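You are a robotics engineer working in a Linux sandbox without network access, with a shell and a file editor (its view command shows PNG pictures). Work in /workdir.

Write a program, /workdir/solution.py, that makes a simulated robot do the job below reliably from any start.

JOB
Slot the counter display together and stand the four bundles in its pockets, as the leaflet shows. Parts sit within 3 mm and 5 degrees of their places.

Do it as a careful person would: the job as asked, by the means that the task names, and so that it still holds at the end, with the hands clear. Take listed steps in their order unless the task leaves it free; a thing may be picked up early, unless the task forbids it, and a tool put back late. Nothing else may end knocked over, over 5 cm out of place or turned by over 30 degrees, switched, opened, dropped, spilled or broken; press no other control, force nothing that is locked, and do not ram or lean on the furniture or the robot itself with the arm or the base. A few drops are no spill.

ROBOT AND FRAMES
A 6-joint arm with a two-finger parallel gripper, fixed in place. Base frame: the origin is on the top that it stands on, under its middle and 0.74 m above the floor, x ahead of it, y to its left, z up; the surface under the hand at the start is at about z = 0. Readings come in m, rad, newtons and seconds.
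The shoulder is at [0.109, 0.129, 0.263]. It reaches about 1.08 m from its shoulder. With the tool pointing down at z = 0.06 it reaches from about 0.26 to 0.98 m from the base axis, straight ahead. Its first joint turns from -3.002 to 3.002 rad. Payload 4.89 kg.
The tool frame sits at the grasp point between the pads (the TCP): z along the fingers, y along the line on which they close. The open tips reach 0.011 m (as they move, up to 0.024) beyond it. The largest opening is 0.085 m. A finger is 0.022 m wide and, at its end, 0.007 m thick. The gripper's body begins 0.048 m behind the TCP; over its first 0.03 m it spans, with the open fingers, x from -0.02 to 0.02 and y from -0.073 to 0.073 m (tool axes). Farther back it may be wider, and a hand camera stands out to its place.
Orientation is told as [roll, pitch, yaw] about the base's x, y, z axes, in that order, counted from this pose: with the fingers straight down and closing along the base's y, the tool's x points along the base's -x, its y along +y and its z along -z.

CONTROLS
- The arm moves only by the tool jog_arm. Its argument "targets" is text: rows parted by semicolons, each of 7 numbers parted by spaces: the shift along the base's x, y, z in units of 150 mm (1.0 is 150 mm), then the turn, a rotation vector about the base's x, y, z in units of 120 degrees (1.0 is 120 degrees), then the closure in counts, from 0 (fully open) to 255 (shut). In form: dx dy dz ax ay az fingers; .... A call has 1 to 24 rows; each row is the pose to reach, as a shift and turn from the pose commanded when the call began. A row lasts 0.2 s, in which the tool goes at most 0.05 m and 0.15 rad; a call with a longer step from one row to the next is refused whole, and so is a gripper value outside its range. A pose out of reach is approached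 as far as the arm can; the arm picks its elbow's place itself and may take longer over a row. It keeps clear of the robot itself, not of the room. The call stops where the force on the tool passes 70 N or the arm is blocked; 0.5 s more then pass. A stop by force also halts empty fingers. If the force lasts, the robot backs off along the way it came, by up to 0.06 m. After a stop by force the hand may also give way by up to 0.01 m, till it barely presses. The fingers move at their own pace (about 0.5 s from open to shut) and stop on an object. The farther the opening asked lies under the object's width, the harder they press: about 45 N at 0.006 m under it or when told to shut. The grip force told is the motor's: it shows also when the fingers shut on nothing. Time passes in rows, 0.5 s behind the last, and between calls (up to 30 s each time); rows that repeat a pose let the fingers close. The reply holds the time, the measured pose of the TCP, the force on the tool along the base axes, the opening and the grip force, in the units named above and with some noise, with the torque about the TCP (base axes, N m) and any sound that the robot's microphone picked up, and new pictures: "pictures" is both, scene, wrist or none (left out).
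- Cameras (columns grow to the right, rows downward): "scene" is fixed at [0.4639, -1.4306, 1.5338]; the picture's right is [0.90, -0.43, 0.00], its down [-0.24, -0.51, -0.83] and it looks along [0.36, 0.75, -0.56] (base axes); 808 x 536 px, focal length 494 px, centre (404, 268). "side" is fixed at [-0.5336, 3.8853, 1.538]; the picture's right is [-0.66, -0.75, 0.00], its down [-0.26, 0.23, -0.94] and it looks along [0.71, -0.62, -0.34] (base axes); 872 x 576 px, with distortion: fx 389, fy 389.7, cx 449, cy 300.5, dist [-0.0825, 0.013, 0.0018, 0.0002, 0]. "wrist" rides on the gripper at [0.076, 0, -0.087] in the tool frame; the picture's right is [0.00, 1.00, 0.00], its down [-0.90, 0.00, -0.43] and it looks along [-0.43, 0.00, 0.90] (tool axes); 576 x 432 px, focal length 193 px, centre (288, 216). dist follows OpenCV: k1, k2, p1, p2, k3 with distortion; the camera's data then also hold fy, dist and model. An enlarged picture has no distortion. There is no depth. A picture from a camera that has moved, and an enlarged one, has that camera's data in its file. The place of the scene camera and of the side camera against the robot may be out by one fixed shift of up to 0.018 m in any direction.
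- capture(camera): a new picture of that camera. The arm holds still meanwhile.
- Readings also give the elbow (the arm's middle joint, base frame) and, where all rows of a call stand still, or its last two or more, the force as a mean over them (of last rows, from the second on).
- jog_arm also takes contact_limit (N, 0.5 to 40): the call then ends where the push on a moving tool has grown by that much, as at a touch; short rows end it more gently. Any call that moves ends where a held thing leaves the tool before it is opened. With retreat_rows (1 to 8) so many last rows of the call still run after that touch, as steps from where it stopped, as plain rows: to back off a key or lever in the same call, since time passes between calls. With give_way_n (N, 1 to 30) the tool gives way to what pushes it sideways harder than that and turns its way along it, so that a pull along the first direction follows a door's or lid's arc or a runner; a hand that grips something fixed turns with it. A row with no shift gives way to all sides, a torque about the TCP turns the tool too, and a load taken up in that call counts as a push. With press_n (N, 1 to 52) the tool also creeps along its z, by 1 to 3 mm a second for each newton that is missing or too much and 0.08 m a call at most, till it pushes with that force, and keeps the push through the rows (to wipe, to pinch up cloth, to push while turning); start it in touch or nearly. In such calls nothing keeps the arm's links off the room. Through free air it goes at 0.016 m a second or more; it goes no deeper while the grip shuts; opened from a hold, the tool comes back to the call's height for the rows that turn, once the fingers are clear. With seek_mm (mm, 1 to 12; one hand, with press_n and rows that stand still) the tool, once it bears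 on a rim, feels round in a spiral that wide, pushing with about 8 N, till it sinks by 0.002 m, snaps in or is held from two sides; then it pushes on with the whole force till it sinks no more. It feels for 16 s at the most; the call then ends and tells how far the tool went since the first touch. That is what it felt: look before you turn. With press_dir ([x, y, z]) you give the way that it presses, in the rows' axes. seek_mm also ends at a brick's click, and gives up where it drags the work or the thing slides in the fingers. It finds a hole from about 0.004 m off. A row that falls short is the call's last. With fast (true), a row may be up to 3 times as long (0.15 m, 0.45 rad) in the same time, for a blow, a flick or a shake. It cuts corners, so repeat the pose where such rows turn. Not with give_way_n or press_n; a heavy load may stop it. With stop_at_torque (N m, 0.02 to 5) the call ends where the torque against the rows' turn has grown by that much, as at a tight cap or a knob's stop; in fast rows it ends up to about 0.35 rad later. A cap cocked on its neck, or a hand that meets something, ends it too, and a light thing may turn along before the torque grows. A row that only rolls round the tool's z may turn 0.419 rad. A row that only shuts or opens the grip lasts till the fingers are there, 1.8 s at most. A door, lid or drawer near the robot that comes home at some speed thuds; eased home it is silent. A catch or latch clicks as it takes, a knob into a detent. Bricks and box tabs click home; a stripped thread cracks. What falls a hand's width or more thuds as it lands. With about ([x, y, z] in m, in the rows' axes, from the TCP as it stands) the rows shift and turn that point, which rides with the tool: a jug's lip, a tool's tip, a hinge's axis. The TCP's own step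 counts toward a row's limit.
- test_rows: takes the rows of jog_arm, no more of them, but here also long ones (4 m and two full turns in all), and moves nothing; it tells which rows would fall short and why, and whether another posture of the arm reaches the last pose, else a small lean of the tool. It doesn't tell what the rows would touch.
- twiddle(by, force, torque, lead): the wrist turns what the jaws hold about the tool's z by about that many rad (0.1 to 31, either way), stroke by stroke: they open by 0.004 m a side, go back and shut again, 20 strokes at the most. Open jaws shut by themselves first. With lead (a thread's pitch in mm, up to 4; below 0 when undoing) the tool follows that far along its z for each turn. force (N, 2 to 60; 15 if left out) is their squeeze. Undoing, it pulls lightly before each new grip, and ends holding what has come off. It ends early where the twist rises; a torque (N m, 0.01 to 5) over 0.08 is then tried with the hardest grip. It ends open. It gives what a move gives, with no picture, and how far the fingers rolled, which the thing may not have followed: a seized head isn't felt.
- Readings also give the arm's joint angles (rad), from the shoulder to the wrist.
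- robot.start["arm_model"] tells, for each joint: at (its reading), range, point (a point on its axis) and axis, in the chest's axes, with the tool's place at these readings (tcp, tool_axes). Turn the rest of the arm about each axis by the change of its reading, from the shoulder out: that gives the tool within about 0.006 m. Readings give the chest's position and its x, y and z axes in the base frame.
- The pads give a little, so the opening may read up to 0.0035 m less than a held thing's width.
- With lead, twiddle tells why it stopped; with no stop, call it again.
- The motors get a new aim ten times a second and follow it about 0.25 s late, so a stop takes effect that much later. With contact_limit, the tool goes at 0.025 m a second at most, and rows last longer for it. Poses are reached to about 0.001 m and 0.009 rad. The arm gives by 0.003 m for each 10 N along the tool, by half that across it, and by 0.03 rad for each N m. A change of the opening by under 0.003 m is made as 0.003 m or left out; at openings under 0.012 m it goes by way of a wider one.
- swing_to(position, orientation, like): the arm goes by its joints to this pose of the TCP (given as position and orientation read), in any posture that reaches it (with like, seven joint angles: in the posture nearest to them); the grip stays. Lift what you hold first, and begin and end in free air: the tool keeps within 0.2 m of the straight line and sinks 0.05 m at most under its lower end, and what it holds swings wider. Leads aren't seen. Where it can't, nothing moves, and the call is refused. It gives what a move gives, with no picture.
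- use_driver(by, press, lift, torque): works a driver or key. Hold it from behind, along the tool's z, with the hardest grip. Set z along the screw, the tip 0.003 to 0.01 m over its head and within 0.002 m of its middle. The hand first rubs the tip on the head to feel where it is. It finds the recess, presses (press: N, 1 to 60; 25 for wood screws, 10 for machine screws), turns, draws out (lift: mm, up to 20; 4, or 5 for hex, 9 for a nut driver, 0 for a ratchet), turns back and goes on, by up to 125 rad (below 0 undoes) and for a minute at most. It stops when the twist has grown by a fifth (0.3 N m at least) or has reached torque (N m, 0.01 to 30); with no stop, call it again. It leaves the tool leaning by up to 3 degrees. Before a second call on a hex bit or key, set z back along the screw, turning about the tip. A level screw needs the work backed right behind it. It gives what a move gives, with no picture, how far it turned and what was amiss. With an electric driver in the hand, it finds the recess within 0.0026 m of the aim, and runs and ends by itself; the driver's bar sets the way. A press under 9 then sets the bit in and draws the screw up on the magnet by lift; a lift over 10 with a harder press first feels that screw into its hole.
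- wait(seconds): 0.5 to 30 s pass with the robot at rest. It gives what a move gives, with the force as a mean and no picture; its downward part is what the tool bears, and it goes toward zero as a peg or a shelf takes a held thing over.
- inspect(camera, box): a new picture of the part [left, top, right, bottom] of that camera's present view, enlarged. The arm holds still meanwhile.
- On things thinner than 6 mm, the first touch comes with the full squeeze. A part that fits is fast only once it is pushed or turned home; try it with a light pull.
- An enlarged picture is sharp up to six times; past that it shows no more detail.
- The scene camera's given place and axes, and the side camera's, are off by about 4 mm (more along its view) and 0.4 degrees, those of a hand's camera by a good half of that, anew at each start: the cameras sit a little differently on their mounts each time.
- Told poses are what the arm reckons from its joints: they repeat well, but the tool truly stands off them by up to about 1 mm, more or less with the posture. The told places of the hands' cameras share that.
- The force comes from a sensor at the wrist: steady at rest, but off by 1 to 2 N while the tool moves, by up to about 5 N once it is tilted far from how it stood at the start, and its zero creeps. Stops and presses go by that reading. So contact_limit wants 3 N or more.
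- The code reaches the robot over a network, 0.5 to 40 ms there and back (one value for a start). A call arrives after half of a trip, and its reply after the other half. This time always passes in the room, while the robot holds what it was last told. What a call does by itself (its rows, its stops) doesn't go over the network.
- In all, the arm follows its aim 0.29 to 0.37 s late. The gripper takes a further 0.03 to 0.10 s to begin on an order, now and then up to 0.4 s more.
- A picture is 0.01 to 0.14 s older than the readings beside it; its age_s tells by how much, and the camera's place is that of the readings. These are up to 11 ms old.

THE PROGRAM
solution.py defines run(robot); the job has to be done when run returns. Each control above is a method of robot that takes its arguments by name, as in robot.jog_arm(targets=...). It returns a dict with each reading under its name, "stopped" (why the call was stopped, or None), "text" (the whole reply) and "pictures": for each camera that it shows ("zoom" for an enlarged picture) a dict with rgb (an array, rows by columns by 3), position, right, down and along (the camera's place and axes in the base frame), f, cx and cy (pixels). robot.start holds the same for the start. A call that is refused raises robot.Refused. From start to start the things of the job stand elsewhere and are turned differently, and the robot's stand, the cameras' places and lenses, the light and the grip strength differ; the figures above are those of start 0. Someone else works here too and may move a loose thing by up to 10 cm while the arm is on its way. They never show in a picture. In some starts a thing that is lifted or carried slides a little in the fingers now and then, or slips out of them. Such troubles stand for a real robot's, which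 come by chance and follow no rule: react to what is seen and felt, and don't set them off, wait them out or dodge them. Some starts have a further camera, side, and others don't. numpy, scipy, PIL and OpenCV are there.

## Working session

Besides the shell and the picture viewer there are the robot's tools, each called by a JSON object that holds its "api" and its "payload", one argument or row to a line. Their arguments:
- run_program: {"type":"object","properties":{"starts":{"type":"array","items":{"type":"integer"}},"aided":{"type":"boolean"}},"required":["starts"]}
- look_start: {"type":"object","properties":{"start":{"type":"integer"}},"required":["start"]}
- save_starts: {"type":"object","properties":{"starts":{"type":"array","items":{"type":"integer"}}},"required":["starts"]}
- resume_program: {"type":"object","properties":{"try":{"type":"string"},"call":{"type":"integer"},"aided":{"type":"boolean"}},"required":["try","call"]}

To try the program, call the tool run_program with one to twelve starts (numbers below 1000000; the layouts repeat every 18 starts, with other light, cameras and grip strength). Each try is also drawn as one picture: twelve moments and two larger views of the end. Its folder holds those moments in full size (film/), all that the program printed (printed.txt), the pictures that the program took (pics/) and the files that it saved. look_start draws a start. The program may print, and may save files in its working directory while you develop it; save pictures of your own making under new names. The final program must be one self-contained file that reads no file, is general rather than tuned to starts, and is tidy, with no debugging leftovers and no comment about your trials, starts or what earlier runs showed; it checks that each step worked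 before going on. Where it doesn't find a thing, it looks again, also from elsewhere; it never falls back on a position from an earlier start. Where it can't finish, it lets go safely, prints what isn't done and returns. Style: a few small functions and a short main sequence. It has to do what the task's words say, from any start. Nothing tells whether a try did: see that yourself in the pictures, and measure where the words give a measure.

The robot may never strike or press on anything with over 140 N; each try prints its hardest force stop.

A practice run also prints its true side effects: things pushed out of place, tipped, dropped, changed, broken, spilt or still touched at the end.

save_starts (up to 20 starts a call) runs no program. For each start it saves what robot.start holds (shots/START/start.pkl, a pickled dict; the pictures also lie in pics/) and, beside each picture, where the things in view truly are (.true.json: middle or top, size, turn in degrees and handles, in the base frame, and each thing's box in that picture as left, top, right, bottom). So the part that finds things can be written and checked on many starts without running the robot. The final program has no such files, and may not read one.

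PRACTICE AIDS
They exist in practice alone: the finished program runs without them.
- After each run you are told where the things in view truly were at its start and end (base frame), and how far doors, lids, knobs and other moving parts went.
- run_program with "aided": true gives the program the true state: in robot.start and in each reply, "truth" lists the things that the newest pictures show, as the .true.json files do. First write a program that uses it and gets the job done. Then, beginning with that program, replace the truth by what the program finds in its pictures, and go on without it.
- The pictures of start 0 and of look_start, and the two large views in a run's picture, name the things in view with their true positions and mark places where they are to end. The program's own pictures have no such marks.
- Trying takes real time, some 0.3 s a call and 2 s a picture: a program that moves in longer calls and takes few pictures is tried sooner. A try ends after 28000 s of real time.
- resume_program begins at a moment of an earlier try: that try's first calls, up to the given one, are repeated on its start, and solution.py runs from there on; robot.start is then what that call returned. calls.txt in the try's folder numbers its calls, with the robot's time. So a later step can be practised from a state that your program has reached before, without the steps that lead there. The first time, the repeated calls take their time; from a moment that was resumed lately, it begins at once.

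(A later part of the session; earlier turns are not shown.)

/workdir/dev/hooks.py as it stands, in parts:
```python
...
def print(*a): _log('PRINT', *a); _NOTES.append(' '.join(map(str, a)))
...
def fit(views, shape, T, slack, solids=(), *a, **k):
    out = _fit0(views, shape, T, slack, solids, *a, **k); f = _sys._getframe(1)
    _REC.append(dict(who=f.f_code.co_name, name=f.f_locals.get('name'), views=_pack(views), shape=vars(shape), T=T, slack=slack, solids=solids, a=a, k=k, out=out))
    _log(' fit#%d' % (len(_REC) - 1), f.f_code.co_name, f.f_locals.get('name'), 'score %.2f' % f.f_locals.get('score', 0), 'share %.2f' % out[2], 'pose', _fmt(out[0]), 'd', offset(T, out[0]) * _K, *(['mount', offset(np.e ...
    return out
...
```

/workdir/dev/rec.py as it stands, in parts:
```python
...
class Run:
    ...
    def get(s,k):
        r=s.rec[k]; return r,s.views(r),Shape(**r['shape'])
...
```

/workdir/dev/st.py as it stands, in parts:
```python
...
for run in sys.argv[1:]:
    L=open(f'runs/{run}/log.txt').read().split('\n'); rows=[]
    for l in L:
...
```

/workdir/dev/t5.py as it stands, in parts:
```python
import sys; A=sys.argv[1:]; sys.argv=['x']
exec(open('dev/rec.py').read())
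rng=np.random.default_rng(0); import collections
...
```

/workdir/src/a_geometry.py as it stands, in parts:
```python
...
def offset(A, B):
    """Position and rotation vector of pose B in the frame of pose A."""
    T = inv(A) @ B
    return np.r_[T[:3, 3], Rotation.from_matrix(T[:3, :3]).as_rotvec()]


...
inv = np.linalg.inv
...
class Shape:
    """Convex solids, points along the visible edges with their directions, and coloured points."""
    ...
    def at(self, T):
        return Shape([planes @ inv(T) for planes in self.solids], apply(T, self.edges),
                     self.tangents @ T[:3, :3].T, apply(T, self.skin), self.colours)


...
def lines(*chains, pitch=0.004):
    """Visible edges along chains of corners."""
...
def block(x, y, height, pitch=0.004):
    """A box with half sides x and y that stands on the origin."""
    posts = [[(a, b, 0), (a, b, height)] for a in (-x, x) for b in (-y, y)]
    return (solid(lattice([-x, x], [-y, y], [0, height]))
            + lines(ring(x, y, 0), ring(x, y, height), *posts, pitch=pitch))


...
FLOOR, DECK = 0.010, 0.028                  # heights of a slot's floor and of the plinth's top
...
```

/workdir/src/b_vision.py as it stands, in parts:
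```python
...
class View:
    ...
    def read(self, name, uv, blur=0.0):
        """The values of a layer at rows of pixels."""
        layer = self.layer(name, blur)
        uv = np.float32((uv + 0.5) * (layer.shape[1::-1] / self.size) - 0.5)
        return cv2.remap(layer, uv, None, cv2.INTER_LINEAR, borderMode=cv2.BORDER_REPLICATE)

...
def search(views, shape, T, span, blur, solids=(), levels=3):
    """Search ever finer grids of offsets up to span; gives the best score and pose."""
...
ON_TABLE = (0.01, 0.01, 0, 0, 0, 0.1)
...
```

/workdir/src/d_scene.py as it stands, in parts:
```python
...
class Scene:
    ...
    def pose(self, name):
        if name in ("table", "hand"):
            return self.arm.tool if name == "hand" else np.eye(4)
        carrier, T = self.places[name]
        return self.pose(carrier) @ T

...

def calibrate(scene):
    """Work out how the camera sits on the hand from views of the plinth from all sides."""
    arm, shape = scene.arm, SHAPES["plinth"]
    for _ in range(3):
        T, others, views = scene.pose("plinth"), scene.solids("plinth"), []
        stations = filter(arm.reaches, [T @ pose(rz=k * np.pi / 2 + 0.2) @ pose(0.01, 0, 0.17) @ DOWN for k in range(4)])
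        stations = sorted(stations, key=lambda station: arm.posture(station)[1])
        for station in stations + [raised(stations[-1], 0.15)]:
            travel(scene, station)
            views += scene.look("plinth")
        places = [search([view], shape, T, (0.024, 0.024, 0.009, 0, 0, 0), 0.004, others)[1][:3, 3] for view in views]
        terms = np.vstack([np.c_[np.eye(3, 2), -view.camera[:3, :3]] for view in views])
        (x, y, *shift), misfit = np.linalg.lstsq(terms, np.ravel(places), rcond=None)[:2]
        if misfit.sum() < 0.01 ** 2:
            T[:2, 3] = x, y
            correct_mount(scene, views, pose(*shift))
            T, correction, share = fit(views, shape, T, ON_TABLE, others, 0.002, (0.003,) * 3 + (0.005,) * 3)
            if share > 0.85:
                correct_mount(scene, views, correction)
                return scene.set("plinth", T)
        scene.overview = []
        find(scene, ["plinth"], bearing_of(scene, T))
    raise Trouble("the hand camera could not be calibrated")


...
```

View /workdir/v/a.png

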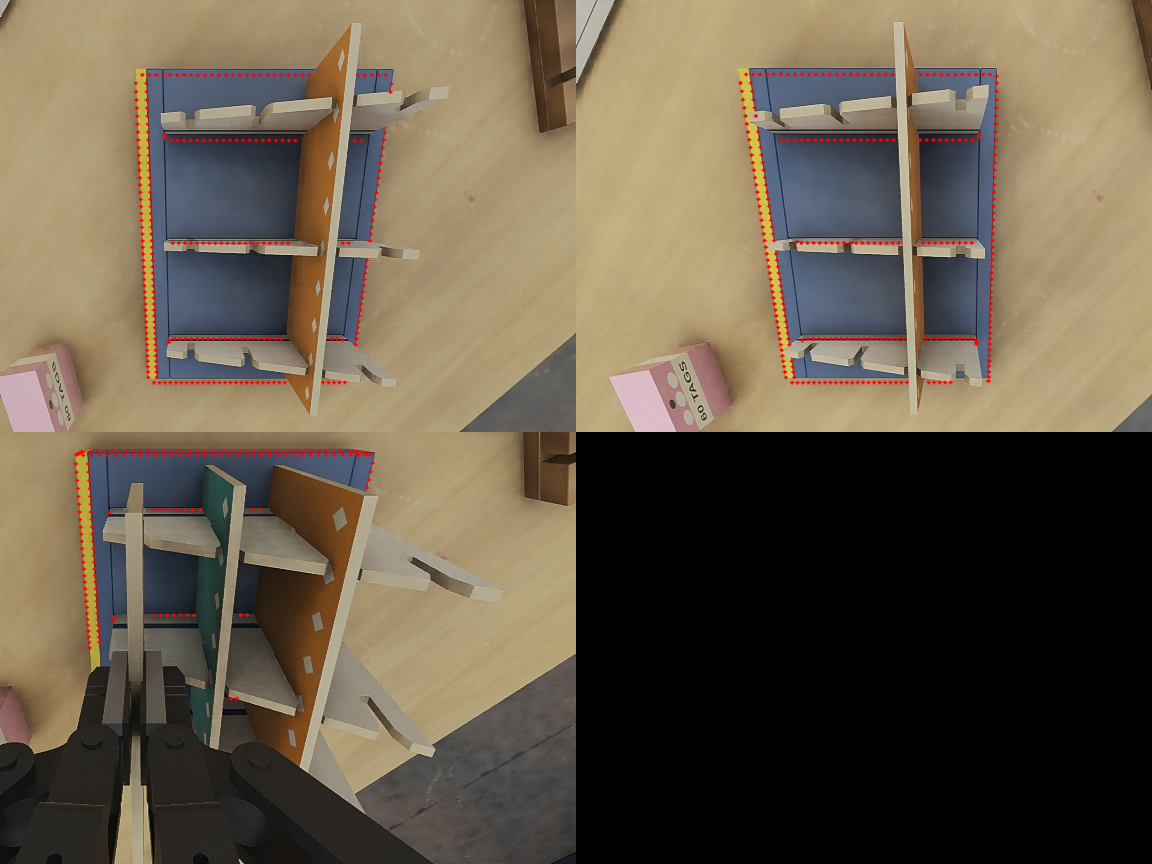

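```bash
cd /workdir && cat > dev/t6.py <<'E'
# tool positions in plinth frame during puts, and refit of the plinth with the bare model
import sys; A=sys.argv[1:]; sys.argv=['x']
exec(open('dev/rec.py').read())
R=Run(A[0]); a,b=int(A[1]),int(A[2])
P=[r for r in R.rec if r['who']=='calibrate'][-1]['out'][0]
bare=block(0.09, 0.073, DECK).at(pose(y=-0.003)) + lines([(-0.09, -0.07, DECK), (0.09, -0.07, DECK)])
for l in open(R.d+'/log.txt'):
    n=int(l[1:l.index(']')]) if l[0]=='[' else -1
    if not a<=n<=b: continue
    m=re.search(r'\. jog_arm (\d+) (\{.*\})? t \S+ (\[.*?\]) (\[.*?\]) F (\[.*?\])',l)
    if m:
        T=inv(P)@pose(*eval(m[3]),*Rotation.from_euler('xyz',eval(m[4])).as_rotvec())
        print(n,'jog',m[1],(m[2] or '')[17:-1],(T[:3,3]*1000).round(1),Rotation.from_matrix(T[:3,:3]).as_euler('xyz',degrees=True).round(1),'F',(P[:3,:3].T@eval(m[5])).round(1),'STOP' if 'EVENT' in l else '')
    m=re.search(r'fit#(\d+) confirm plinth',l)
    if m:
        r,V,sh=R.get(int(m[1])); T,_,share=fit(V,bare+Shape(sh.solids),P,ON_TABLE,r['solids'])
        print(n,'  plinth used',(offset(P,r['out'][0])*K)[[0,1,5]].round(1),'bare',(offset(P,T)*K)[[0,1,5]].round(1),round(share,2))
    if 'HELD' in l or 'SITS' in l: print(re.sub(' +',' ',l)[:75].strip())
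E
python3 dev/t6.py 014_start23 170 211; python3 dev/t6.py 014_start18 185 212
```

```text
170 jog 3  [-44.2  70.1 279.5] [-0.1  0.  89.9] F [ 0.2 -0.1 -0.9] 
171 jog 11  [-208.9  195.5  182.6] [  0.1   0.1 114. ] F [ 0.4  0.1 -0.3] 
174 jog 4  [-205.7  190.5  136.4] [  0.1   0.1 114. ] F [ 0.3 -0.3 -0.6] 
177 jog 9  6 [-207.4  194.1   92.1] [  0.1   0.1 113.5] F [ 0.1 -0.2 -0.4] 
178 jog 3  [-207.3  194.    91.9] [  0.1  -0.2 113.6] F [ 0.2 -0.2 -0.7] 
179 jog 4  [-207.5  194.   117. ] [  0.1  -0.2 113.5] F [ 0.2 -0.1 -1.7] 
180 jog 22  [-21.3  22.7 247.3] [-0.2  0.2 -0. ] F [ 0.2  0.4 -1.3] 
182   plinth used [0.2 0.3 0. ] bare [0.2 0.3 0. ] 0.86
[184] HELD high wall [-0.65 -0.2 -1.44 -0.01 2.45 0.09]
185 jog 3  [-21.1  23.9 204.6] [ 0.5 -2.5  0.1] F [ 0.1 -0.4 -1.1] 
187 jog 1  [-21.3  23.9 204.5] [ 0.  -2.6  0.1] F [ 0.4 -0.3 -1. ] 
189   plinth used [ 0.4 -0.   0. ] bare [ 0.2 -0.  -0. ] 0.86
[191] HELD high wall [-1.04 -0.33 -1.14 -0.02 2.45 0.1 ]
192 jog 1  [-21.7  22.5 205.6] [-0.2 -2.2  0.1] F [ 0.2 -0.3 -1.4] 
194 jog 1  [-21.2  23.9 205.3] [ 0.  -2.6  0.1] F [ 0.2 -0.4 -1.8] 
196 jog 1  [-21.7  22.6 205.3] [ 0.  -2.6  0.1] F [ 0.3 -0.4 -1.7] 
198 jog 1  [-21.7  23.7 205.7] [-0.2 -2.1  0.1] F [ 0.2 -0.4 -1.2] 
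200 jog 24  8 [-21.3  23.6 137.1] [-0.2 -2.5  0.1] F [2.3 0.1 1.3] 
201 jog 4  8 [-21.   23.6 125.5] [-0.2 -2.2  0.1] F [1.2 0.2 1.6] 
202 jog 15  20 [-21.2  23.5 112. ] [-0.3 -2.5  0.1] F [ 1.5 -0.8  0.8] STOP
203 jog 3  [-21.5  23.5 111.6] [-0.4 -2.5  0.1] F [-0.1 -0.6 -0.7] 
204 jog 6  [-21.8  23.5 171.7] [-0.3 -2.5  0.1] F [-0.3 -0.  -1.1] 
205 jog 10  [ 70.6 -44.8 279.9] [0.1 0.3 0.1] F [ 0.3 -0.1 -0.7] 
208 jog 5  [ 70.2  45.2 279.8] [-0.   0.3  0.1] F [ 0.3 -0.1 -0.5] 
210   plinth used [3.1 0.4 0. ] bare [0.1 0.4 0. ] 0.99
211 jog 19  [-220.1   29.5  500.4] [ 0.  -6.9 60. ] F [ 0.2  0.2 -1.4] 
186 jog 1  [ 26.2  22.8 205.1] [  -0.1   -0.1 -179.7] F [ 0.6 -0.1 -0.9] 
188   plinth used [-0.5  0.2 -0. ] bare [-0.3  0.2  0. ] 0.85
[190] HELD high wall [-5.98 -0.64 -2.08 -0.05 -0.22 0.4 ]
191 jog 1  [ 26.1  23.  204. ] [   0.3    0.2 -179.7] F [ 0.6  0.2 -0.4] 
193 jog 24  8 [ 26.5  23.3 133.1] [   0.3    0.1 -179.7] F [0.2 0.1 1.2] 
194 jog 3  8 [ 26.5  23.1 123.7] [   0.3    0.1 -179.7] F [0.3 0.2 0.9] 
195 jog 14  20 [ 26.5  23.2 109.8] [   0.4    0.1 -179.7] F [0.4 0.4 1.6] STOP
196 jog 3  [ 26.5  23.1 109.8] [   0.4    0.1 -179.7] F [ 0.9 -0.2 -0.2] 
197 jog 6  [ 27.1  22.6 169.5] [   0.3    0.1 -179.7] F [ 0.7 -0.  -0.7] 
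198 jog 9  [-71.6  45.  280.1] [  -0.1    0.1 -179.7] F [ 0.8  0.  -0.7] 
201 jog 5  [-70.  -45.1 279.8] [  -0.2    0.  -179.7] F [ 1.   0.5 -0.4] 
203   plinth used [-0.  -0.6  0. ] bare [ 0.  -0.6  0. ] 0.99
[203] PRINT SITS high wall [ 0.56 0.05 0.54 0.52 0.02 -0.1 ] 0.804222413040
204 jog 3  [-70.  -45.1 279.8] [  -0.1    0.  -179.7] F [ 0.8  0.1 -0.5] 
205 jog 24  [195.2  50.5 279.7] [ 0.2  0.1 -3.6] F [ 0.5  0.1 -0.3] 
206 jog 6  [206.5  54.6 172.2] [  0.2   0.  -11.6] F [ 1.  -0.1 -0.4] 
209 jog 4  [206.8  53.9 126.6] [  0.2   0.  -11.6] F [ 0.8  0.5 -0.4] 
212 jog 9  6 [206.4  54.6  82.3] [  0.2   0.  -11.6] F [ 0.9  0.1 -0.5] 
```

```bash
cd /workdir && ls && wc -l src/* && cat dev/mk.sh && cat src/a_geometry.py
```

```text
dev
pics
runs
shots
solution.py
src
start0
v
  226 src/a_geometry.py
  254 src/b_vision.py
  129 src/c_arm.py
  187 src/d_scene.py
   94 src/e_plan.py
  211 src/f_job.py
 1101 total
#!/bin/sh
cd /workdir
if [ "$1" = final ]; then cat src/[a-z]_*.py > solution.py
else (echo 'import os; os.environ["OPENBLAS_NUM_THREADS"] = os.environ["OMP_NUM_THREADS"] = "1"'; cat src/[a-z]_*.py dev/hooks.py $1) > solution.py; fi
python3 -m py_compile solution.py; rm -rf __pycache__
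"""Slot the counter display together and stand the four bundles in its pockets.

The hand camera finds every thing by fitting a model of it to its pictures. Each part is
measured again in the fingers, lined up with the display, lowered by feel and checked.
Lengths are in metres, angles in radians, and poses are 4 x 4 matrices in the base frame.
"""
import itertools
from dataclasses import dataclass, field

import cv2
import numpy as np
from scipy import ndimage
from scipy.spatial import ConvexHull, KDTree
from scipy.spatial.transform import Rotation


class Trouble(Exception):
    """A step did not work."""


# ---------------------------------------------------------------- poses

def pose(x=0.0, y=0.0, z=0.0, rx=0.0, ry=0.0, rz=0.0):
    """The pose with this position and rotation vector."""
    T = np.eye(4)
    T[:3, :3] = cv2.Rodrigues(np.array([rx, ry, rz], float))[0]
    T[:3, 3] = x, y, z
    return T


def offset(A, B):
    """Position and rotation vector of pose B in the frame of pose A."""
    T = inv(A) @ B
    return np.r_[T[:3, 3], Rotation.from_matrix(T[:3, :3]).as_rotvec()]


def apply(T, points):
    return np.asarray(points) @ T[:3, :3].T + T[:3, 3]


def raised(T, height):
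    return pose(z=height) @ T


def wrap(angle):
    return (angle + np.pi) % (2 * np.pi) - np.pi


def lattice(*axes):
    """Every combination of the given values, one to a row."""
    return np.stack(np.meshgrid(*axes, indexing="ij"), -1).reshape(-1, len(axes)).astype(float)


def spread(half, count):
    return np.linspace(-half, half, count)


inv = np.linalg.inv
norm = np.linalg.norm


# ---------------------------------------------------------------- models of the things

@dataclass
class Shape:
    """Convex solids, points along the visible edges with their directions, and coloured points."""
    solids: list = field(default_factory=list)
    edges: np.ndarray = field(default_factory=lambda: np.zeros((0, 3)))
    tangents: np.ndarray = field(default_factory=lambda: np.zeros((0, 3)))
    skin: np.ndarray = field(default_factory=lambda: np.zeros((0, 3)))
    colours: np.ndarray = field(default_factory=lambda: np.zeros(0, str))

    def __add__(self, other):
        return Shape(self.solids + other.solids, np.r_[self.edges, other.edges],
                     np.r_[self.tangents, other.tangents], np.r_[self.skin, other.skin],
                     np.concatenate([self.colours, other.colours]))

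    def at(self, T):
        return Shape([planes @ inv(T) for planes in self.solids], apply(T, self.edges),
                     self.tangents @ T[:3, :3].T, apply(T, self.skin), self.colours)


def solid(corners):
    return Shape(solids=[np.unique(ConvexHull(corners).equations.round(7), axis=0)])


def paint(colour, points):
    return Shape(skin=np.array(points), colours=np.full(len(points), colour))


def lines(*chains, pitch=0.004):
    """Visible edges along chains of corners."""
    shape = Shape()
    for chain in chains:
        for a, b in itertools.pairwise(np.array(chain, float)):
            count = max(3, round(norm(b - a) / pitch))
            shape += Shape(edges=np.linspace(a, b, count + 2)[1:-1],
                           tangents=np.tile((b - a) / norm(b - a), (count, 1)))
    return shape


def ring(x, y, z):
    return [(-x, -y, z), (x, -y, z), (x, y, z), (-x, y, z), (-x, -y, z)]


def block(x, y, height, pitch=0.004):
    """A box with half sides x and y that stands on the origin."""
    posts = [[(a, b, 0), (a, b, height)] for a in (-x, x) for b in (-y, y)]
    return (solid(lattice([-x, x], [-y, y], [0, height]))
            + lines(ring(x, y, 0), ring(x, y, height), *posts, pitch=pitch))


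HALF = 0.002                                # half the thickness of a panel
FLOOR, DECK = 0.010, 0.028                  # heights of a slot's floor and of the plinth's top
FIN_SLOTS = (-0.061, 0.0, 0.061)            # across the plinth
WALL_SLOTS = (-0.045, -0.011, 0.023, 0.049)  # along a fin, from its low end


def fin_top(x):
    return 0.088 + x / 2


def plinth_shape():
    shape = block(0.09, 0.073, DECK).at(pose(y=-0.003)) + lines([(-0.09, -0.07, DECK), (0.09, -0.07, DECK)])
    for x in FIN_SLOTS:
        shape += lines(ring(0.0025, 0.0605, DECK)).at(pose(x))
    return (shape + paint("blue", lattice([-0.08, -0.04, -0.02, 0.02, 0.04, 0.08], spread(0.06, 5), [DECK]))
            + paint("yellow", lattice(spread(0.08, 15), [-0.073], [DECK])))


def fin_shape():
    shape = solid([(x, y, z) for x in (-0.06, 0.06) for y in (-HALF, HALF) for z in (0, fin_top(x))])
    ends = [-0.06] + [x + side for x in WALL_SLOTS for side in (-0.0048, 0.0048)] + [0.06]
    for a, b in zip(ends[::2], ends[1::2]):
        shape += lines([(x, y, fin_top(x)) for x, y in ((a, -HALF), (b, -HALF), (b, HALF), (a, HALF), (a, -HALF))])
    for x in (-0.06, 0.06):
        shape += lines([(x, -HALF, fin_top(x)), (x, -HALF, 0.004), (x, HALF, 0.004), (x, HALF, fin_top(x))])
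    shape += lines(*[[(-0.06, y, z), (0.06, y, z)] for y in (-HALF, HALF) for z in (0.028, 0.033)], pitch=0.008)
    teeth = (-0.055, -0.028, 0.006, 0.036, 0.057)
    return shape + paint("card", [(x, y, fin_top(x) - drop) for x in teeth
                                  for y, drop in ((0, 0), (-HALF, 0.008), (HALF, 0.008), (-HALF, 0.02), (HALF, 0.02))])


def wall_shape(height, colour):
    return (block(0.085, HALF, height) + paint("card", lattice(spread(0.08, 17), [0], [height]))
            + paint(colour, lattice(spread(0.0665, 8), [-HALF, HALF], [height - 0.004, height - 0.02, 0.024])))


def bundle_shape(height, colour):
    levels = [0.008, 0.022, height - 0.005]
    return (block(0.025, 0.013, height, 0.003) + paint(colour, lattice(spread(0.02, 5), spread(0.008, 3), [height]))
            + paint(colour, lattice([-0.018, -0.008, 0.008, 0.018], [-0.013, 0.013], levels))
            + paint(colour, lattice([-0.025, 0.025], [-0.007, 0.007], levels)))


def stand_shape(x, y):
    return block(x, y, 0.026) + paint("brown", lattice(spread(x - 0.008, 5), spread(y - 0.008, 6), [0.026]))


SHEET = pose(0, -0.0965, 0.006, rx=np.pi / 3)   # the leaflet's face: origin at the middle of its foot
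PLAN = SHEET @ pose(0.1005, 0.0445)             # the middle of its drawing "from above"
PLAN_SCALE = 0.47


def leaflet_shape():
    rows = [[(-0.201, y, 0), (0.201, y, 0)] for y in (0.007, 0.094, 0.182, 0.269)]
    columns = [[(x, y, 0), (x, 0.269, 0)] for x, y in zip(spread(0.201, 5), (0.007, 0.094, 0.007, 0.094, 0.007))]
    outline = np.array(ring(0.21, 0.15, 0)) + (0, 0.15, 0)
    face = (lines(outline, *rows, *columns, pitch=0.015)
            + paint("paper", lattice([-0.19, -0.16, -0.04, -0.01, 0.02, 0.17, 0.19], [0.02, 0.045, 0.07], [0]))
            + paint("paper", lattice([-0.193, -0.108, -0.008, 0.093, 0.193], [0.105, 0.14, 0.19], [0])))
    plan = lines(ring(0.0423, 0.0343, 0)) + paint("navy", lattice([-0.036, -0.02, -0.01, 0.01, 0.02, 0.036],
                                                                  [-0.026, 0.018, 0.03], [0]))
    body = solid(np.r_[apply(SHEET, outline), lattice([-0.21, 0.21], [-0.0965, 0.0965], [0])])
    return body + face.at(SHEET) + plan.at(PLAN)


FINS = ("first fin", "second fin", "third fin")
WALLS = {"low wall": (0.050, "red"), "middle wall": (0.068, "teal"),
         "high wall": (0.086, "orange"), "header card": (0.110, "navy")}
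BUNDLES = {"purple bookmarks": (0.115, "purple"), "green bookmarks": (0.115, "green"),
           "pink tags": (0.080, "pink"), "yellow tags": (0.080, "yellow")}
SHAPES = {"plinth": plinth_shape(), "leaflet": leaflet_shape(),
          "fin stand": stand_shape(0.065, 0.07), "wall stand": stand_shape(0.095, 0.1),
          **{name: fin_shape() for name in FINS},
          **{name: wall_shape(*kind) for name, kind in WALLS.items()},
          **{name: bundle_shape(*kind) for name, kind in BUNDLES.items()}}


def finger_reach(opening):
    """How far the finger tips stand beyond the TCP."""
    return np.sqrt(0.0575 ** 2 - (opening / 2 - 0.0057) ** 2) - 0.033


def hand_corners(opening):
    """The corners of the convex pieces of the gripper, in the tool frame."""
    y, tip = opening / 2, finger_reach(opening)
    pad = [(y, tip), (y + 0.007, tip), (y + 0.007, tip - 0.0375), (y, tip - 0.0375)]
    finger = [(y + 0.007, tip - 0.005), (y + 0.015, tip - 0.01), (y + 0.015, tip - 0.0375), (y + 0.007, tip - 0.0375)]
    knuckle = [(y + 0.001, tip - 0.0375), (y + 0.009, tip - 0.028), (y + 0.032, tip - 0.047),
               (y + 0.032, tip - 0.056), (0.068, -0.07), (0.068, -0.09), (0.03, -0.09)]
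    link = [(y + 0.002, tip - 0.04), (y + 0.014, tip - 0.04), (0.03, -0.075), (0.005, -0.075)]
    pieces = [np.array([(x, side * a, b) for x in (-width, width) for a, b in outline])
              for outline, width in ((pad, 0.011), (finger, 0.011), (knuckle, 0.014), (link, 0.0185))
              for side in (-1, 1)]
    return pieces + [lattice([-0.03, 0.03], [-0.04, 0.04], [-0.07, -0.085]),
                     lattice([-0.038, 0.038], [-0.045, 0.045], [-0.085, -0.2])]


def hidden(eye, points, solids, skin=0.0003):
    """Which points a solid covers, seen from the eye."""
    covered = np.zeros(len(points), bool)
    for planes in solids:
        a = planes[:, :3] @ eye + planes[:, 3] + skin
        b = points @ planes[:, :3].T + planes[:, 3] + skin
        cut = a / np.where(a == b, -1e-12, a - b)
        covered |= np.where(b < a, cut, 0).max(1, initial=0) < np.where(b < a, 1, cut).min(1, initial=1)
    return covered


def distance(points, solids):
    """A lower bound of each point's distance to the nearest solid; negative inside."""
    return np.min([(points @ planes[:, :3].T + planes[:, 3]).max(1) for planes in solids]
                  + [np.ones(len(points))], axis=0)
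```

```bash
cd /workdir && cat src/b_vision.py src/c_arm.py
```

```text
# ---------------------------------------------------------------- seeing

# Shades as log(red / green), log(blue / green) and log(green), less those of the table's wood.
PALETTE = {
    "wood": [(0, 0, 0), (0, 0, -0.35), (-0.02, 0.04, 0.15), (0.02, -0.08, -0.1)],
    "blue": [(-0.38, 0.58, -0.42), (-0.28, 0.48, -0.2), (-0.55, 0.7, -0.6)],
    "purple": [(0.12, 0.5, -0.68), (0.03, 0.63, -0.1), (-0.02, 0.52, 0.1)],
    "green": [(-0.33, -0.27, -0.4), (-0.54, -0.15, 0.2), (-0.33, 0.0, 0.25)],
    "pink": [(0.2, 0.2, -0.35), (0.04, 0.36, 0.17), (0.12, 0.28, -0.1)],
    "yellow": [(0.03, -0.48, -0.2), (-0.09, -0.29, 0.3), (-0.14, -0.1, 0.35), (0.05, -0.8, -0.3)],
    "card": [(-0.08, 0.14, -0.15), (-0.07, 0.12, -0.45), (-0.07, 0.1, 0.2)],
    "paper": [(-0.13, 0.24, 0.2), (-0.13, 0.24, -0.05)],
    "navy": [(-0.25, 0.45, -0.9), (-0.4, 0.65, -1.2)],
    "orange": [(0.34, -0.48, -0.8), (0.4, -0.9, -0.6)],
    "red": [(0.67, 0.1, -1.4), (0.9, 0.15, -1.3)],
    "teal": [(-0.7, 0.18, -0.82), (-1.2, 0.2, -0.7)],
    "brown": [(0.06, 0.1, -0.45), (0.06, 0.1, -0.85), (0.22, -0.1, -0.9)],
    "grey": [(-0.14, 0.3, -0.85), (-0.1, 0.2, -1.7)],
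    "other": [(-0.32, 0.14, -0.15), (0.6, 0.05, -0.7)],
}
ALIKE = {"card": ("card", "paper"), "paper": ("card", "paper"), "navy": ("navy", "grey", "blue"),
         "blue": ("blue", "navy")}


def shades(rgb):
    r, g, b = np.log(cv2.GaussianBlur(rgb.astype(np.float32), (0, 0), 0.8) + 4).transpose(2, 0, 1)
    return np.dstack([r - g, b - g, g])


def wood_shade(pictures):
    """The shade of the table: the commonest among the bright, warm pixels."""
    pixels = np.concatenate([shades(rgb)[::4, ::4].reshape(-1, 3) for rgb in pictures])
    pixels = pixels[pixels[:, 2] > np.percentile(pixels[:, 2], 90) - 0.6]
    wood = np.median(pixels[pixels[:, 1] - pixels[:, 0] < np.percentile(pixels[:, 1] - pixels[:, 0], 30)], axis=0)
    for _ in range(5):
        wood = np.median(pixels[norm(pixels[:, :2] - wood[:2], axis=1) < 0.09], axis=0)
    return wood


class View:
    """One picture of the hand camera, with where it was taken from."""

    def __init__(self, picture, mount, wood, hand):
        self.rgb, self.f = picture["rgb"], picture["f"]
        self.centre = np.array([picture["cx"], picture["cy"]]) - 0.5
        self.size = np.array(self.rgb.shape[1::-1])
        self.camera = camera_pose(picture) @ mount
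        self.wood, self.hand = wood, hand
        self.cache = {}

    def pixels(self, points, camera=None):
        local = apply(inv(self.camera if camera is None else camera), points)
        return self.centre + self.f * local[..., :2] / np.maximum(local[..., 2:], 0.005)

    def scale(self, point):
        """Pixels to the metre at a point."""
        return self.f / max(apply(inv(self.camera), point)[2], 0.05)

    def sees(self, points, solids=()):
        """Which points lie in the picture, well clear of whatever might cover them."""
        uv = self.pixels(points)
        seen = ((uv > 4) & (uv < self.size - 5)).all(1)
        seen[seen] = ~hidden(self.camera[:3, 3], points[seen], self.hand, -0.002)
        for eye in apply(self.camera, [(-0.005, 0, 0), (0.005, 0, 0)]):
            seen[seen] = ~hidden(eye, points[seen], solids)
        return seen

    def normals(self, points, tangents):
        along = self.pixels(points + 0.0005 * tangents) - self.pixels(points)
        return along[..., ::-1] * (1, -1) / np.maximum(norm(along, axis=-1, keepdims=True), 1e-9)

    def layer(self, name, blur=0.0):
        """Where the picture has a colour or, for "edges", its edge directions as doubled angles.

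        A blurred layer is kept at a smaller size.
        """
        blur = 0 if blur < 0.7 else 2 ** (round(2 * np.log2(blur)) / 2)
        if blur and (name, blur) not in self.cache:
            shrink = max(blur / 2, 1)
            small = cv2.resize(self.layer(name), (self.size / shrink).astype(int), interpolation=cv2.INTER_AREA)
            self.cache[name, blur] = cv2.GaussianBlur(small, (0, 0), blur / shrink)
        elif (name, blur) not in self.cache:
            self.cache[name, blur] = self.compute(name)
        return self.cache[name, blur]

    def compute(self, name):
        if name == "tones":
            red, green, blue = cv2.GaussianBlur(self.rgb.astype(np.float32), (0, 0), 0.9).transpose(2, 0, 1)
            return np.dstack([(red + green + blue) / 3, red - green, (red + green) / 2 - blue])
        if name == "edges":
            dy, dx = np.gradient(self.layer("tones"), axis=(0, 1))
            xx, xy, yy = (dx * dx).sum(2), (dx * dy).sum(2), (dy * dy).sum(2)
            return np.dstack([xx - yy, 2 * xy]) / (xx + yy + 6 + 5 * np.median(xx + yy))[..., None]
        if name == "labels":
            shade = shades(self.rgb) - self.wood
            table = (norm(shade[..., :2], axis=2) < 0.07) & (shade[..., 2] > -0.7)
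            if table.mean() > 0.1:
                shade -= np.median(shade[table], axis=0)
            shade = (shade * (1, 1, 0.3)).astype(np.float32)
            gaps = [np.min([tint @ tint / 2 - shade @ tint for tint in np.float32(np.array(tints) * (1, 1, 0.3))], 0)
                    for tints in PALETTE.values()]
            return np.argmin(gaps, axis=0).astype(np.uint8)
        wanted = [list(PALETTE).index(colour) for colour in ALIKE.get(name, (name,))]
        return np.isin(self.layer("labels"), wanted).astype(np.float32)

    def read(self, name, uv, blur=0.0):
        """The values of a layer at rows of pixels."""
        layer = self.layer(name, blur)
        uv = np.float32((uv + 0.5) * (layer.shape[1::-1] / self.size) - 0.5)
        return cv2.remap(layer, uv, None, cv2.INTER_LINEAR, borderMode=cv2.BORDER_REPLICATE)

    def edge_gaps(self, uv, normals, reach):
        """The way along each normal to the likeliest edge within reach (pixels), and how clear it is."""
        steps = np.arange(-np.ceil(reach) - 2, np.ceil(reach) + 3)
        across = uv[:, None] + steps[:, None] * normals[:, None]
        along = normals[:, None, ::-1] * (1, -1)
        profile = np.mean([self.read("tones", across + k * along) for k in (-3, -1.5, 0, 1.5, 3)], axis=0)
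        slope = norm(profile[:, 2:] - profile[:, :-2], axis=2) / 2
        left, middle, right = slope[:, :-2], slope[:, 1:-1], slope[:, 2:]
        gaps = steps[2:-2] + (right - left) / np.maximum(2 * (2 * middle - left - right), 1e-6)
        clear = (middle >= left) * (middle > right) * middle ** 2 / (middle ** 2 + 4)
        best = np.argmax(clear * np.sqrt(middle) * np.exp(-2 * (steps[2:-2] / reach) ** 2), axis=1)
        rows = np.arange(len(uv))
        return np.clip(gaps[rows, best], -reach - 1, reach + 1), clear[rows, best]


def camera_pose(picture):
    axes = np.column_stack([picture["right"], picture["down"], picture["along"]])
    return pose(*picture["position"], *Rotation.from_matrix(axes).as_rotvec())


def match(views, shape, T, trials, blur, solids=()):
    """How well the shape's edges and colours agree with the pictures at each small offset from T."""
    trials = np.atleast_2d(trials)
    turns = T[:3, :3] @ Rotation.from_rotvec(trials[:, 3:]).as_matrix()
    turns, shifts = turns.transpose(0, 2, 1), apply(T, trials[:, :3])[:, None]
    placed = shape.at(T)
    solids = placed.solids + list(solids)
    total, count = np.zeros((2, len(trials))), np.full((2, 1), 1e-6)
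    stride = 1 + len(shape.edges) // 400
    for view in views:
        size = min(blur * view.scale(placed.edges.mean(0)), 24)
        seen = stride * np.flatnonzero(view.sees(placed.edges[::stride], solids))
        if len(seen):
            points = shape.edges[seen] @ turns + shifts
            nx, ny = view.normals(placed.edges[seen], placed.tangents[seen]).T
            agreement = (view.read("edges", view.pixels(points), size) * np.c_[nx * nx - ny * ny, 2 * nx * ny]).sum(2)
            total[0] += np.tanh(agreement * max(1.5, size * 0.8)).sum(1)
            count[0] += len(seen)
        seen = view.sees(placed.skin, solids)
        for colour in set(shape.colours[seen]):
            points = shape.skin[seen & (shape.colours == colour)] @ turns + shifts
            total[1] += view.read(colour, view.pixels(points), size).sum(1)
        count[1] += seen.sum()
    enough = 0.08 * min(len(views), 2) ** 2 * np.array([[len(shape.edges) / stride], [len(shape.skin)]])
    return total / np.maximum(count, enough)


def search(views, shape, T, span, blur, solids=(), levels=3):
    """Search ever finer grids of offsets up to span; gives the best score and pose."""
    for level in range(levels):
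        trials = lattice(*[spread(half / 2.5 ** level, 7) if half else [0] for half in span])
        edges, colours = match(views, shape, T, trials, blur / 2.5 ** level, solids)
        scores = (2 * edges + colours) / 3
        T = T @ pose(*trials[scores.argmax()])
    return scores.max(), T


def fit(views, shape, T, slack, solids=(), reach=0.002, mount_slack=(0,) * 6):
    """Fit the shape's edges to a fraction of a pixel.

    slack tells how far each part of the pose may be out, mount_slack the same for the camera on
    its mount. Gives the pose, the correction of the mount and the share of edges found in place.
    """
    slack = np.r_[slack, mount_slack]
    free = np.flatnonzero(slack)
    state, share = np.zeros(12), 0.0
    placed = shape.at(T)
    sights = [(view, view.sees(placed.edges, placed.solids + list(solids))) for view in views]
    sights = [(view, seen) for view, seen in sights if seen.any()]

    def project(view, seen, s):
        return view.pixels(apply(T @ pose(*s[:6]), shape.edges[seen]), view.camera @ pose(*s[6:]))

    for width in np.geomspace(reach, 0.0006, 7) if sights else ():
        slopes, gaps, clear, limits = [], [], [], []
        for view, seen in sights:
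            uv, normals = project(view, seen, state), view.normals(placed.edges[seen], placed.tangents[seen])
            limit = max(width * view.scale(placed.edges[seen].mean(0)), 2.5)
            gap, clarity = view.edge_gaps(uv, normals, limit)
            slopes.append(np.array([((project(view, seen, state + step) - uv) * normals).sum(1)
                                    for step in np.diag(slack)[free] / 1000]).T * 1000)
            gaps, clear, limits = np.r_[gaps, gap], np.r_[clear, clarity], np.r_[limits, np.full(len(gap), limit)]
        slopes, step = np.vstack(slopes), np.zeros(len(free))
        for _ in range(4):
            weighted = slopes.T * clear / (1 + (3 * (gaps - slopes @ step) / limits) ** 2) ** 2
            step = np.linalg.solve(weighted @ slopes + np.eye(len(free)), weighted @ gaps - state[free] / slack[free])
        state[free] += step * slack[free]
        share = np.mean((abs(gaps - slopes @ step) < 0.6 * limits) & (clear > 0.3))
    return T @ pose(*state[:6]), pose(*state[6:]), share


ON_TABLE = (0.01, 0.01, 0, 0, 0, 0.1)


def likely_spots(views, shape, colours, solids, count=5):
    """Places on the table over which all pictures show a patch of these colours of the shape's size."""
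    cell = 0.008
    axis = np.arange(-1.2, 1.2, cell)
    radius = norm(shape.edges[:, :2], axis=1).max()
    heights = np.percentile(shape.skin[np.isin(shape.colours, colours), 2], [10, 50, 90])
    votes, looks = np.zeros((2, len(axis), len(axis)))
    for view, height in itertools.product(views, heights):
        points = lattice(axis, axis, [height]).reshape(len(axis), len(axis), 3)
        uv = view.pixels(points)
        seen = ((uv > 0) & (uv < view.size)).all(2)
        coloured = seen * sum(view.read(colour, uv, 1.5) for colour in colours)
        seen[coloured > 0.05] = view.sees(points[coloured > 0.05], solids)
        votes += seen * coloured
        looks += seen
    votes = (votes / (looks + 1)) ** (2 if radius < 0.05 else 1)
    blobs = ndimage.gaussian_filter(votes, 0.35 * radius / cell) - ndimage.gaussian_filter(votes, radius / cell)
    peaks = np.argwhere((blobs == ndimage.maximum_filter(blobs, int(radius / cell) + 2)) & (blobs > 0.3 * blobs.max()))
    return axis[peaks[np.argsort(-blobs[tuple(peaks.T)])[:count]]]


def bare_table(views, points, solids=()):
    """The share of these points that the pictures show as table top."""
    values = [view.read("wood", view.pixels(points)[None])[0][view.sees(points, solids)] for view in views]
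    return np.concatenate(values + [[0.0]]).mean()


def circle(x, y, radius):
    angles = np.radians(np.arange(0, 360, 15))
    return np.c_[x + radius * np.cos(angles), y + radius * np.sin(angles), 0 * angles]


def detect(views, shape, colours, solids=()):
    """The best score and pose of a shape that stands anywhere on the table."""
    radius = norm(shape.edges[:, :2], axis=1).max()
    span = 0.012 + 0.3 * radius
    found = [(0.0, np.eye(4))]
    for x, y in likely_spots(views, shape, colours, solids):
        if bare_table(views, circle(x, y, radius + 0.02), solids) < 0.2:
            continue
        rough = [search(views, shape, pose(x, y, rz=yaw), (span, span, 0, 0, 0, 0), span / 6, solids, 1)
                 for yaw in np.radians(np.arange(0, 360, 12))]
        for _, T in sorted(rough, key=lambda result: -result[0])[:4]:
            score, T = search(views, shape, T, (span / 2, span / 2, 0, 0, 0, 0.2), span / 9, solids)
            if distance(apply(T, [(0, 0, 0.013)]), solids)[0] > 0.01:
                found.append((score, T))
    return max(found, key=lambda result: result[0])


# ---------------------------------------------------------------- the arm

DOWN = pose(ry=np.pi)       # the tool's axes with the fingers straight down
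WIDE = 0.085                # the largest opening
MAX_TWIST = 2.85            # of the last joint, with a margin
LINK_RADII = np.repeat([0.052, 0.042], [20, 25])


class Arm:
    """Moves the tool, works the fingers and takes pictures."""

    def __init__(self, robot):
        self.robot, self.readings = robot, robot.start
        self.opening = WIDE
        self.hold = 0.0     # the width of what the fingers hold
        self.lens = robot.start["pictures"]["wrist"]
        self.bracket = inv(self.tool) @ camera_pose(self.lens)
        self.mount = np.eye(4)
        self.wood = wood_shade([self.lens["rgb"]])
        model = robot.start["arm_model"]
        point, axis, tcp = np.array(model["point"]), np.array(model["axis"]), np.array(model["tcp"])
        self.root = point[0] + robot.start["chest position"]
        self.upper, self.fore = (norm(np.cross(point[b] - point[a], axis[1])) for a, b in ((1, 3), (3, 4)))
        self.aside = (point[5] - point[0]) @ axis[1]
        self.neck, self.hand = abs((tcp - point[5]) @ axis[5:7].T)

    @property
    def tool(self):
        return pose(*self.readings["position"], *Rotation.from_euler("xyz", self.readings["orientation"]).as_rotvec()) @ DOWN

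    def posture(self, T):
        """For a tool pose: the reach to spare, the last joint's angle and points along the links."""
        centre = T[:3, 3] - self.hand * T[:3, 2] - self.root
        turn = np.arctan2(centre[1], centre[0]) - np.arcsin(min(self.aside / norm(centre[:2]), 1))
        left = np.array([-np.sin(turn), np.cos(turn), 0])
        ahead = np.cross(T[:3, 2], left) / norm(np.cross(T[:3, 2], left))
        wrist = centre - self.neck * ahead - self.aside * left
        span = norm(wrist)
        along = min((span ** 2 + self.upper ** 2 - self.fore ** 2) / (2 * span), self.upper)
        elbow = (along * wrist + np.sqrt(self.upper ** 2 - along ** 2) * np.cross(wrist, left)) / span
        links = np.r_[np.linspace(0, elbow, 20) + self.aside * left, np.linspace(elbow, wrist, 20),
                      np.linspace(wrist, wrist + self.aside * left, 4), [centre]]
        twist = np.arctan2(T[:3, 1] @ ahead, -T[:3, 0] @ ahead)
        return self.upper + self.fore - 0.012 - span, twist, links + self.root

    def reaches(self, T):
        spare, twist, _ = self.posture(T)
        return spare >= 0 and abs(twist) < MAX_TWIST and norm((apply(T, (0, 0, -self.hand)) - self.root)[:2]) > 0.22

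    def drawn_in(self, T):
        """The pose, moved toward the robot as far as its reach demands."""
        inward = (self.root - T[:3, 3])[:2]
        for _ in range(100):
            if self.posture(T)[0] < 0:
                T = pose(*0.004 * inward / norm(inward)) @ T
            else:
                break
        return T

    def line(self, A, B, step=0.035):
        """Poses from A to B, a row apart, turning the way that the last joint can."""
        yaw = np.arctan2(np.cross(A[:3, 1], B[:3, 1])[2], A[:2, 1] @ B[:2, 1])
        (ax, ay), (bx, by) = A[:2, 3] - self.root[:2], B[:2, 3] - self.root[:2]
        due = wrap(np.arctan2(by, bx) - np.arctan2(ay, ax)) - (self.posture(B)[1] - self.posture(A)[1])
        yaw = due + wrap(yaw - due)
        lean = offset(pose(rz=yaw) @ A, B)[3:]
        count = int(max(norm(B[:3, 3] - A[:3, 3]) / step, (abs(yaw) + norm(lean)) / 0.14)) + 1
        path = []
        for share in np.linspace(0, 1, count + 1)[1:]:
            T = pose(rz=share * yaw) @ A @ pose(0, 0, 0, *share * lean)
            T[:3, 3] = A[:3, 3] + share * (B[:3, 3] - A[:3, 3])
            path.append(T)
        return path

    def jog(self, path, **options):
        """Go through the poses; tells whether nothing stopped the arm."""
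        for first in range(0, len(path), 24):
            origin = path[first - 1] if first else self.tool
            rows = [np.r_[(T[:3, 3] - origin[:3, 3]) / 0.15,
                          Rotation.from_matrix(T[:3, :3] @ origin[:3, :3].T).as_rotvec(degrees=True) / 120]
                    for T in path[first:first + 24]]
            closure = round(255 * (1 - self.opening / WIDE))
            text = "; ".join(" ".join(f"{value:.6f}" for value in row) + f" {closure}" for row in rows)
            self.note(self.robot.jog_arm(targets=text, **options))
            if self.readings["stopped"] or "out of reach" in self.readings["text"]:
                return False
        return True

    def note(self, readings):
        self.readings = readings
        if self.hold and not self.grips(self.hold):
            self.hold = 0.0
            raise Trouble("the part slipped out of the fingers")

    def grips(self, width):
        return max(width - 0.0045, 0.001) < self.readings["opening"] < width + 0.003

    def move(self, T, step=0.035, **options):
        return self.jog(self.line(self.tool, T, step), **options)

    def rise(self, height, step=0.02, **options):
        return self.jog([self.drawn_in(T) if height > 0.03 else T
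                         for T in self.line(self.tool, raised(self.tool, height), step)], **options)

    def fingers(self, opening):
        if opening != self.opening:
            self.opening, self.hold = opening, 0.0
            self.jog([self.tool] * 3)

    def rest(self):
        self.note(self.robot.wait(seconds=0.5))

    def view(self, box):
        """An enlarged picture of this part of the hand camera's field."""
        picture = self.robot.inspect(camera="wrist", box=[int(side) for side in box])["pictures"]["zoom"]
        hand = [solid(apply(self.tool, piece)).solids[0] for piece in hand_corners(self.readings["opening"])]
        return View(picture, self.mount, self.wood, hand)

    def look(self, points, strips=1):
        """Pictures that together frame these points, as far as the gripper leaves the field free."""
        wide = View(self.lens, self.mount, self.wood, [])
        uv = wide.pixels(points, self.tool @ self.bracket @ self.mount)
        limit, least = wide.size * (1, 0.8), wide.size / 12
        low, high = np.clip([uv.min(0) - 8, uv.max(0) + 8], 0, limit)
        half = np.maximum((high - low) / (2, 2 * strips), least)
        middles = [np.clip(low + (high - low) * (0.5, (k + 0.5) / strips), half, limit - half) for k in range(strips)]
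        return [self.view([*(middle - half), *(middle + half)]) for middle in middles]
```

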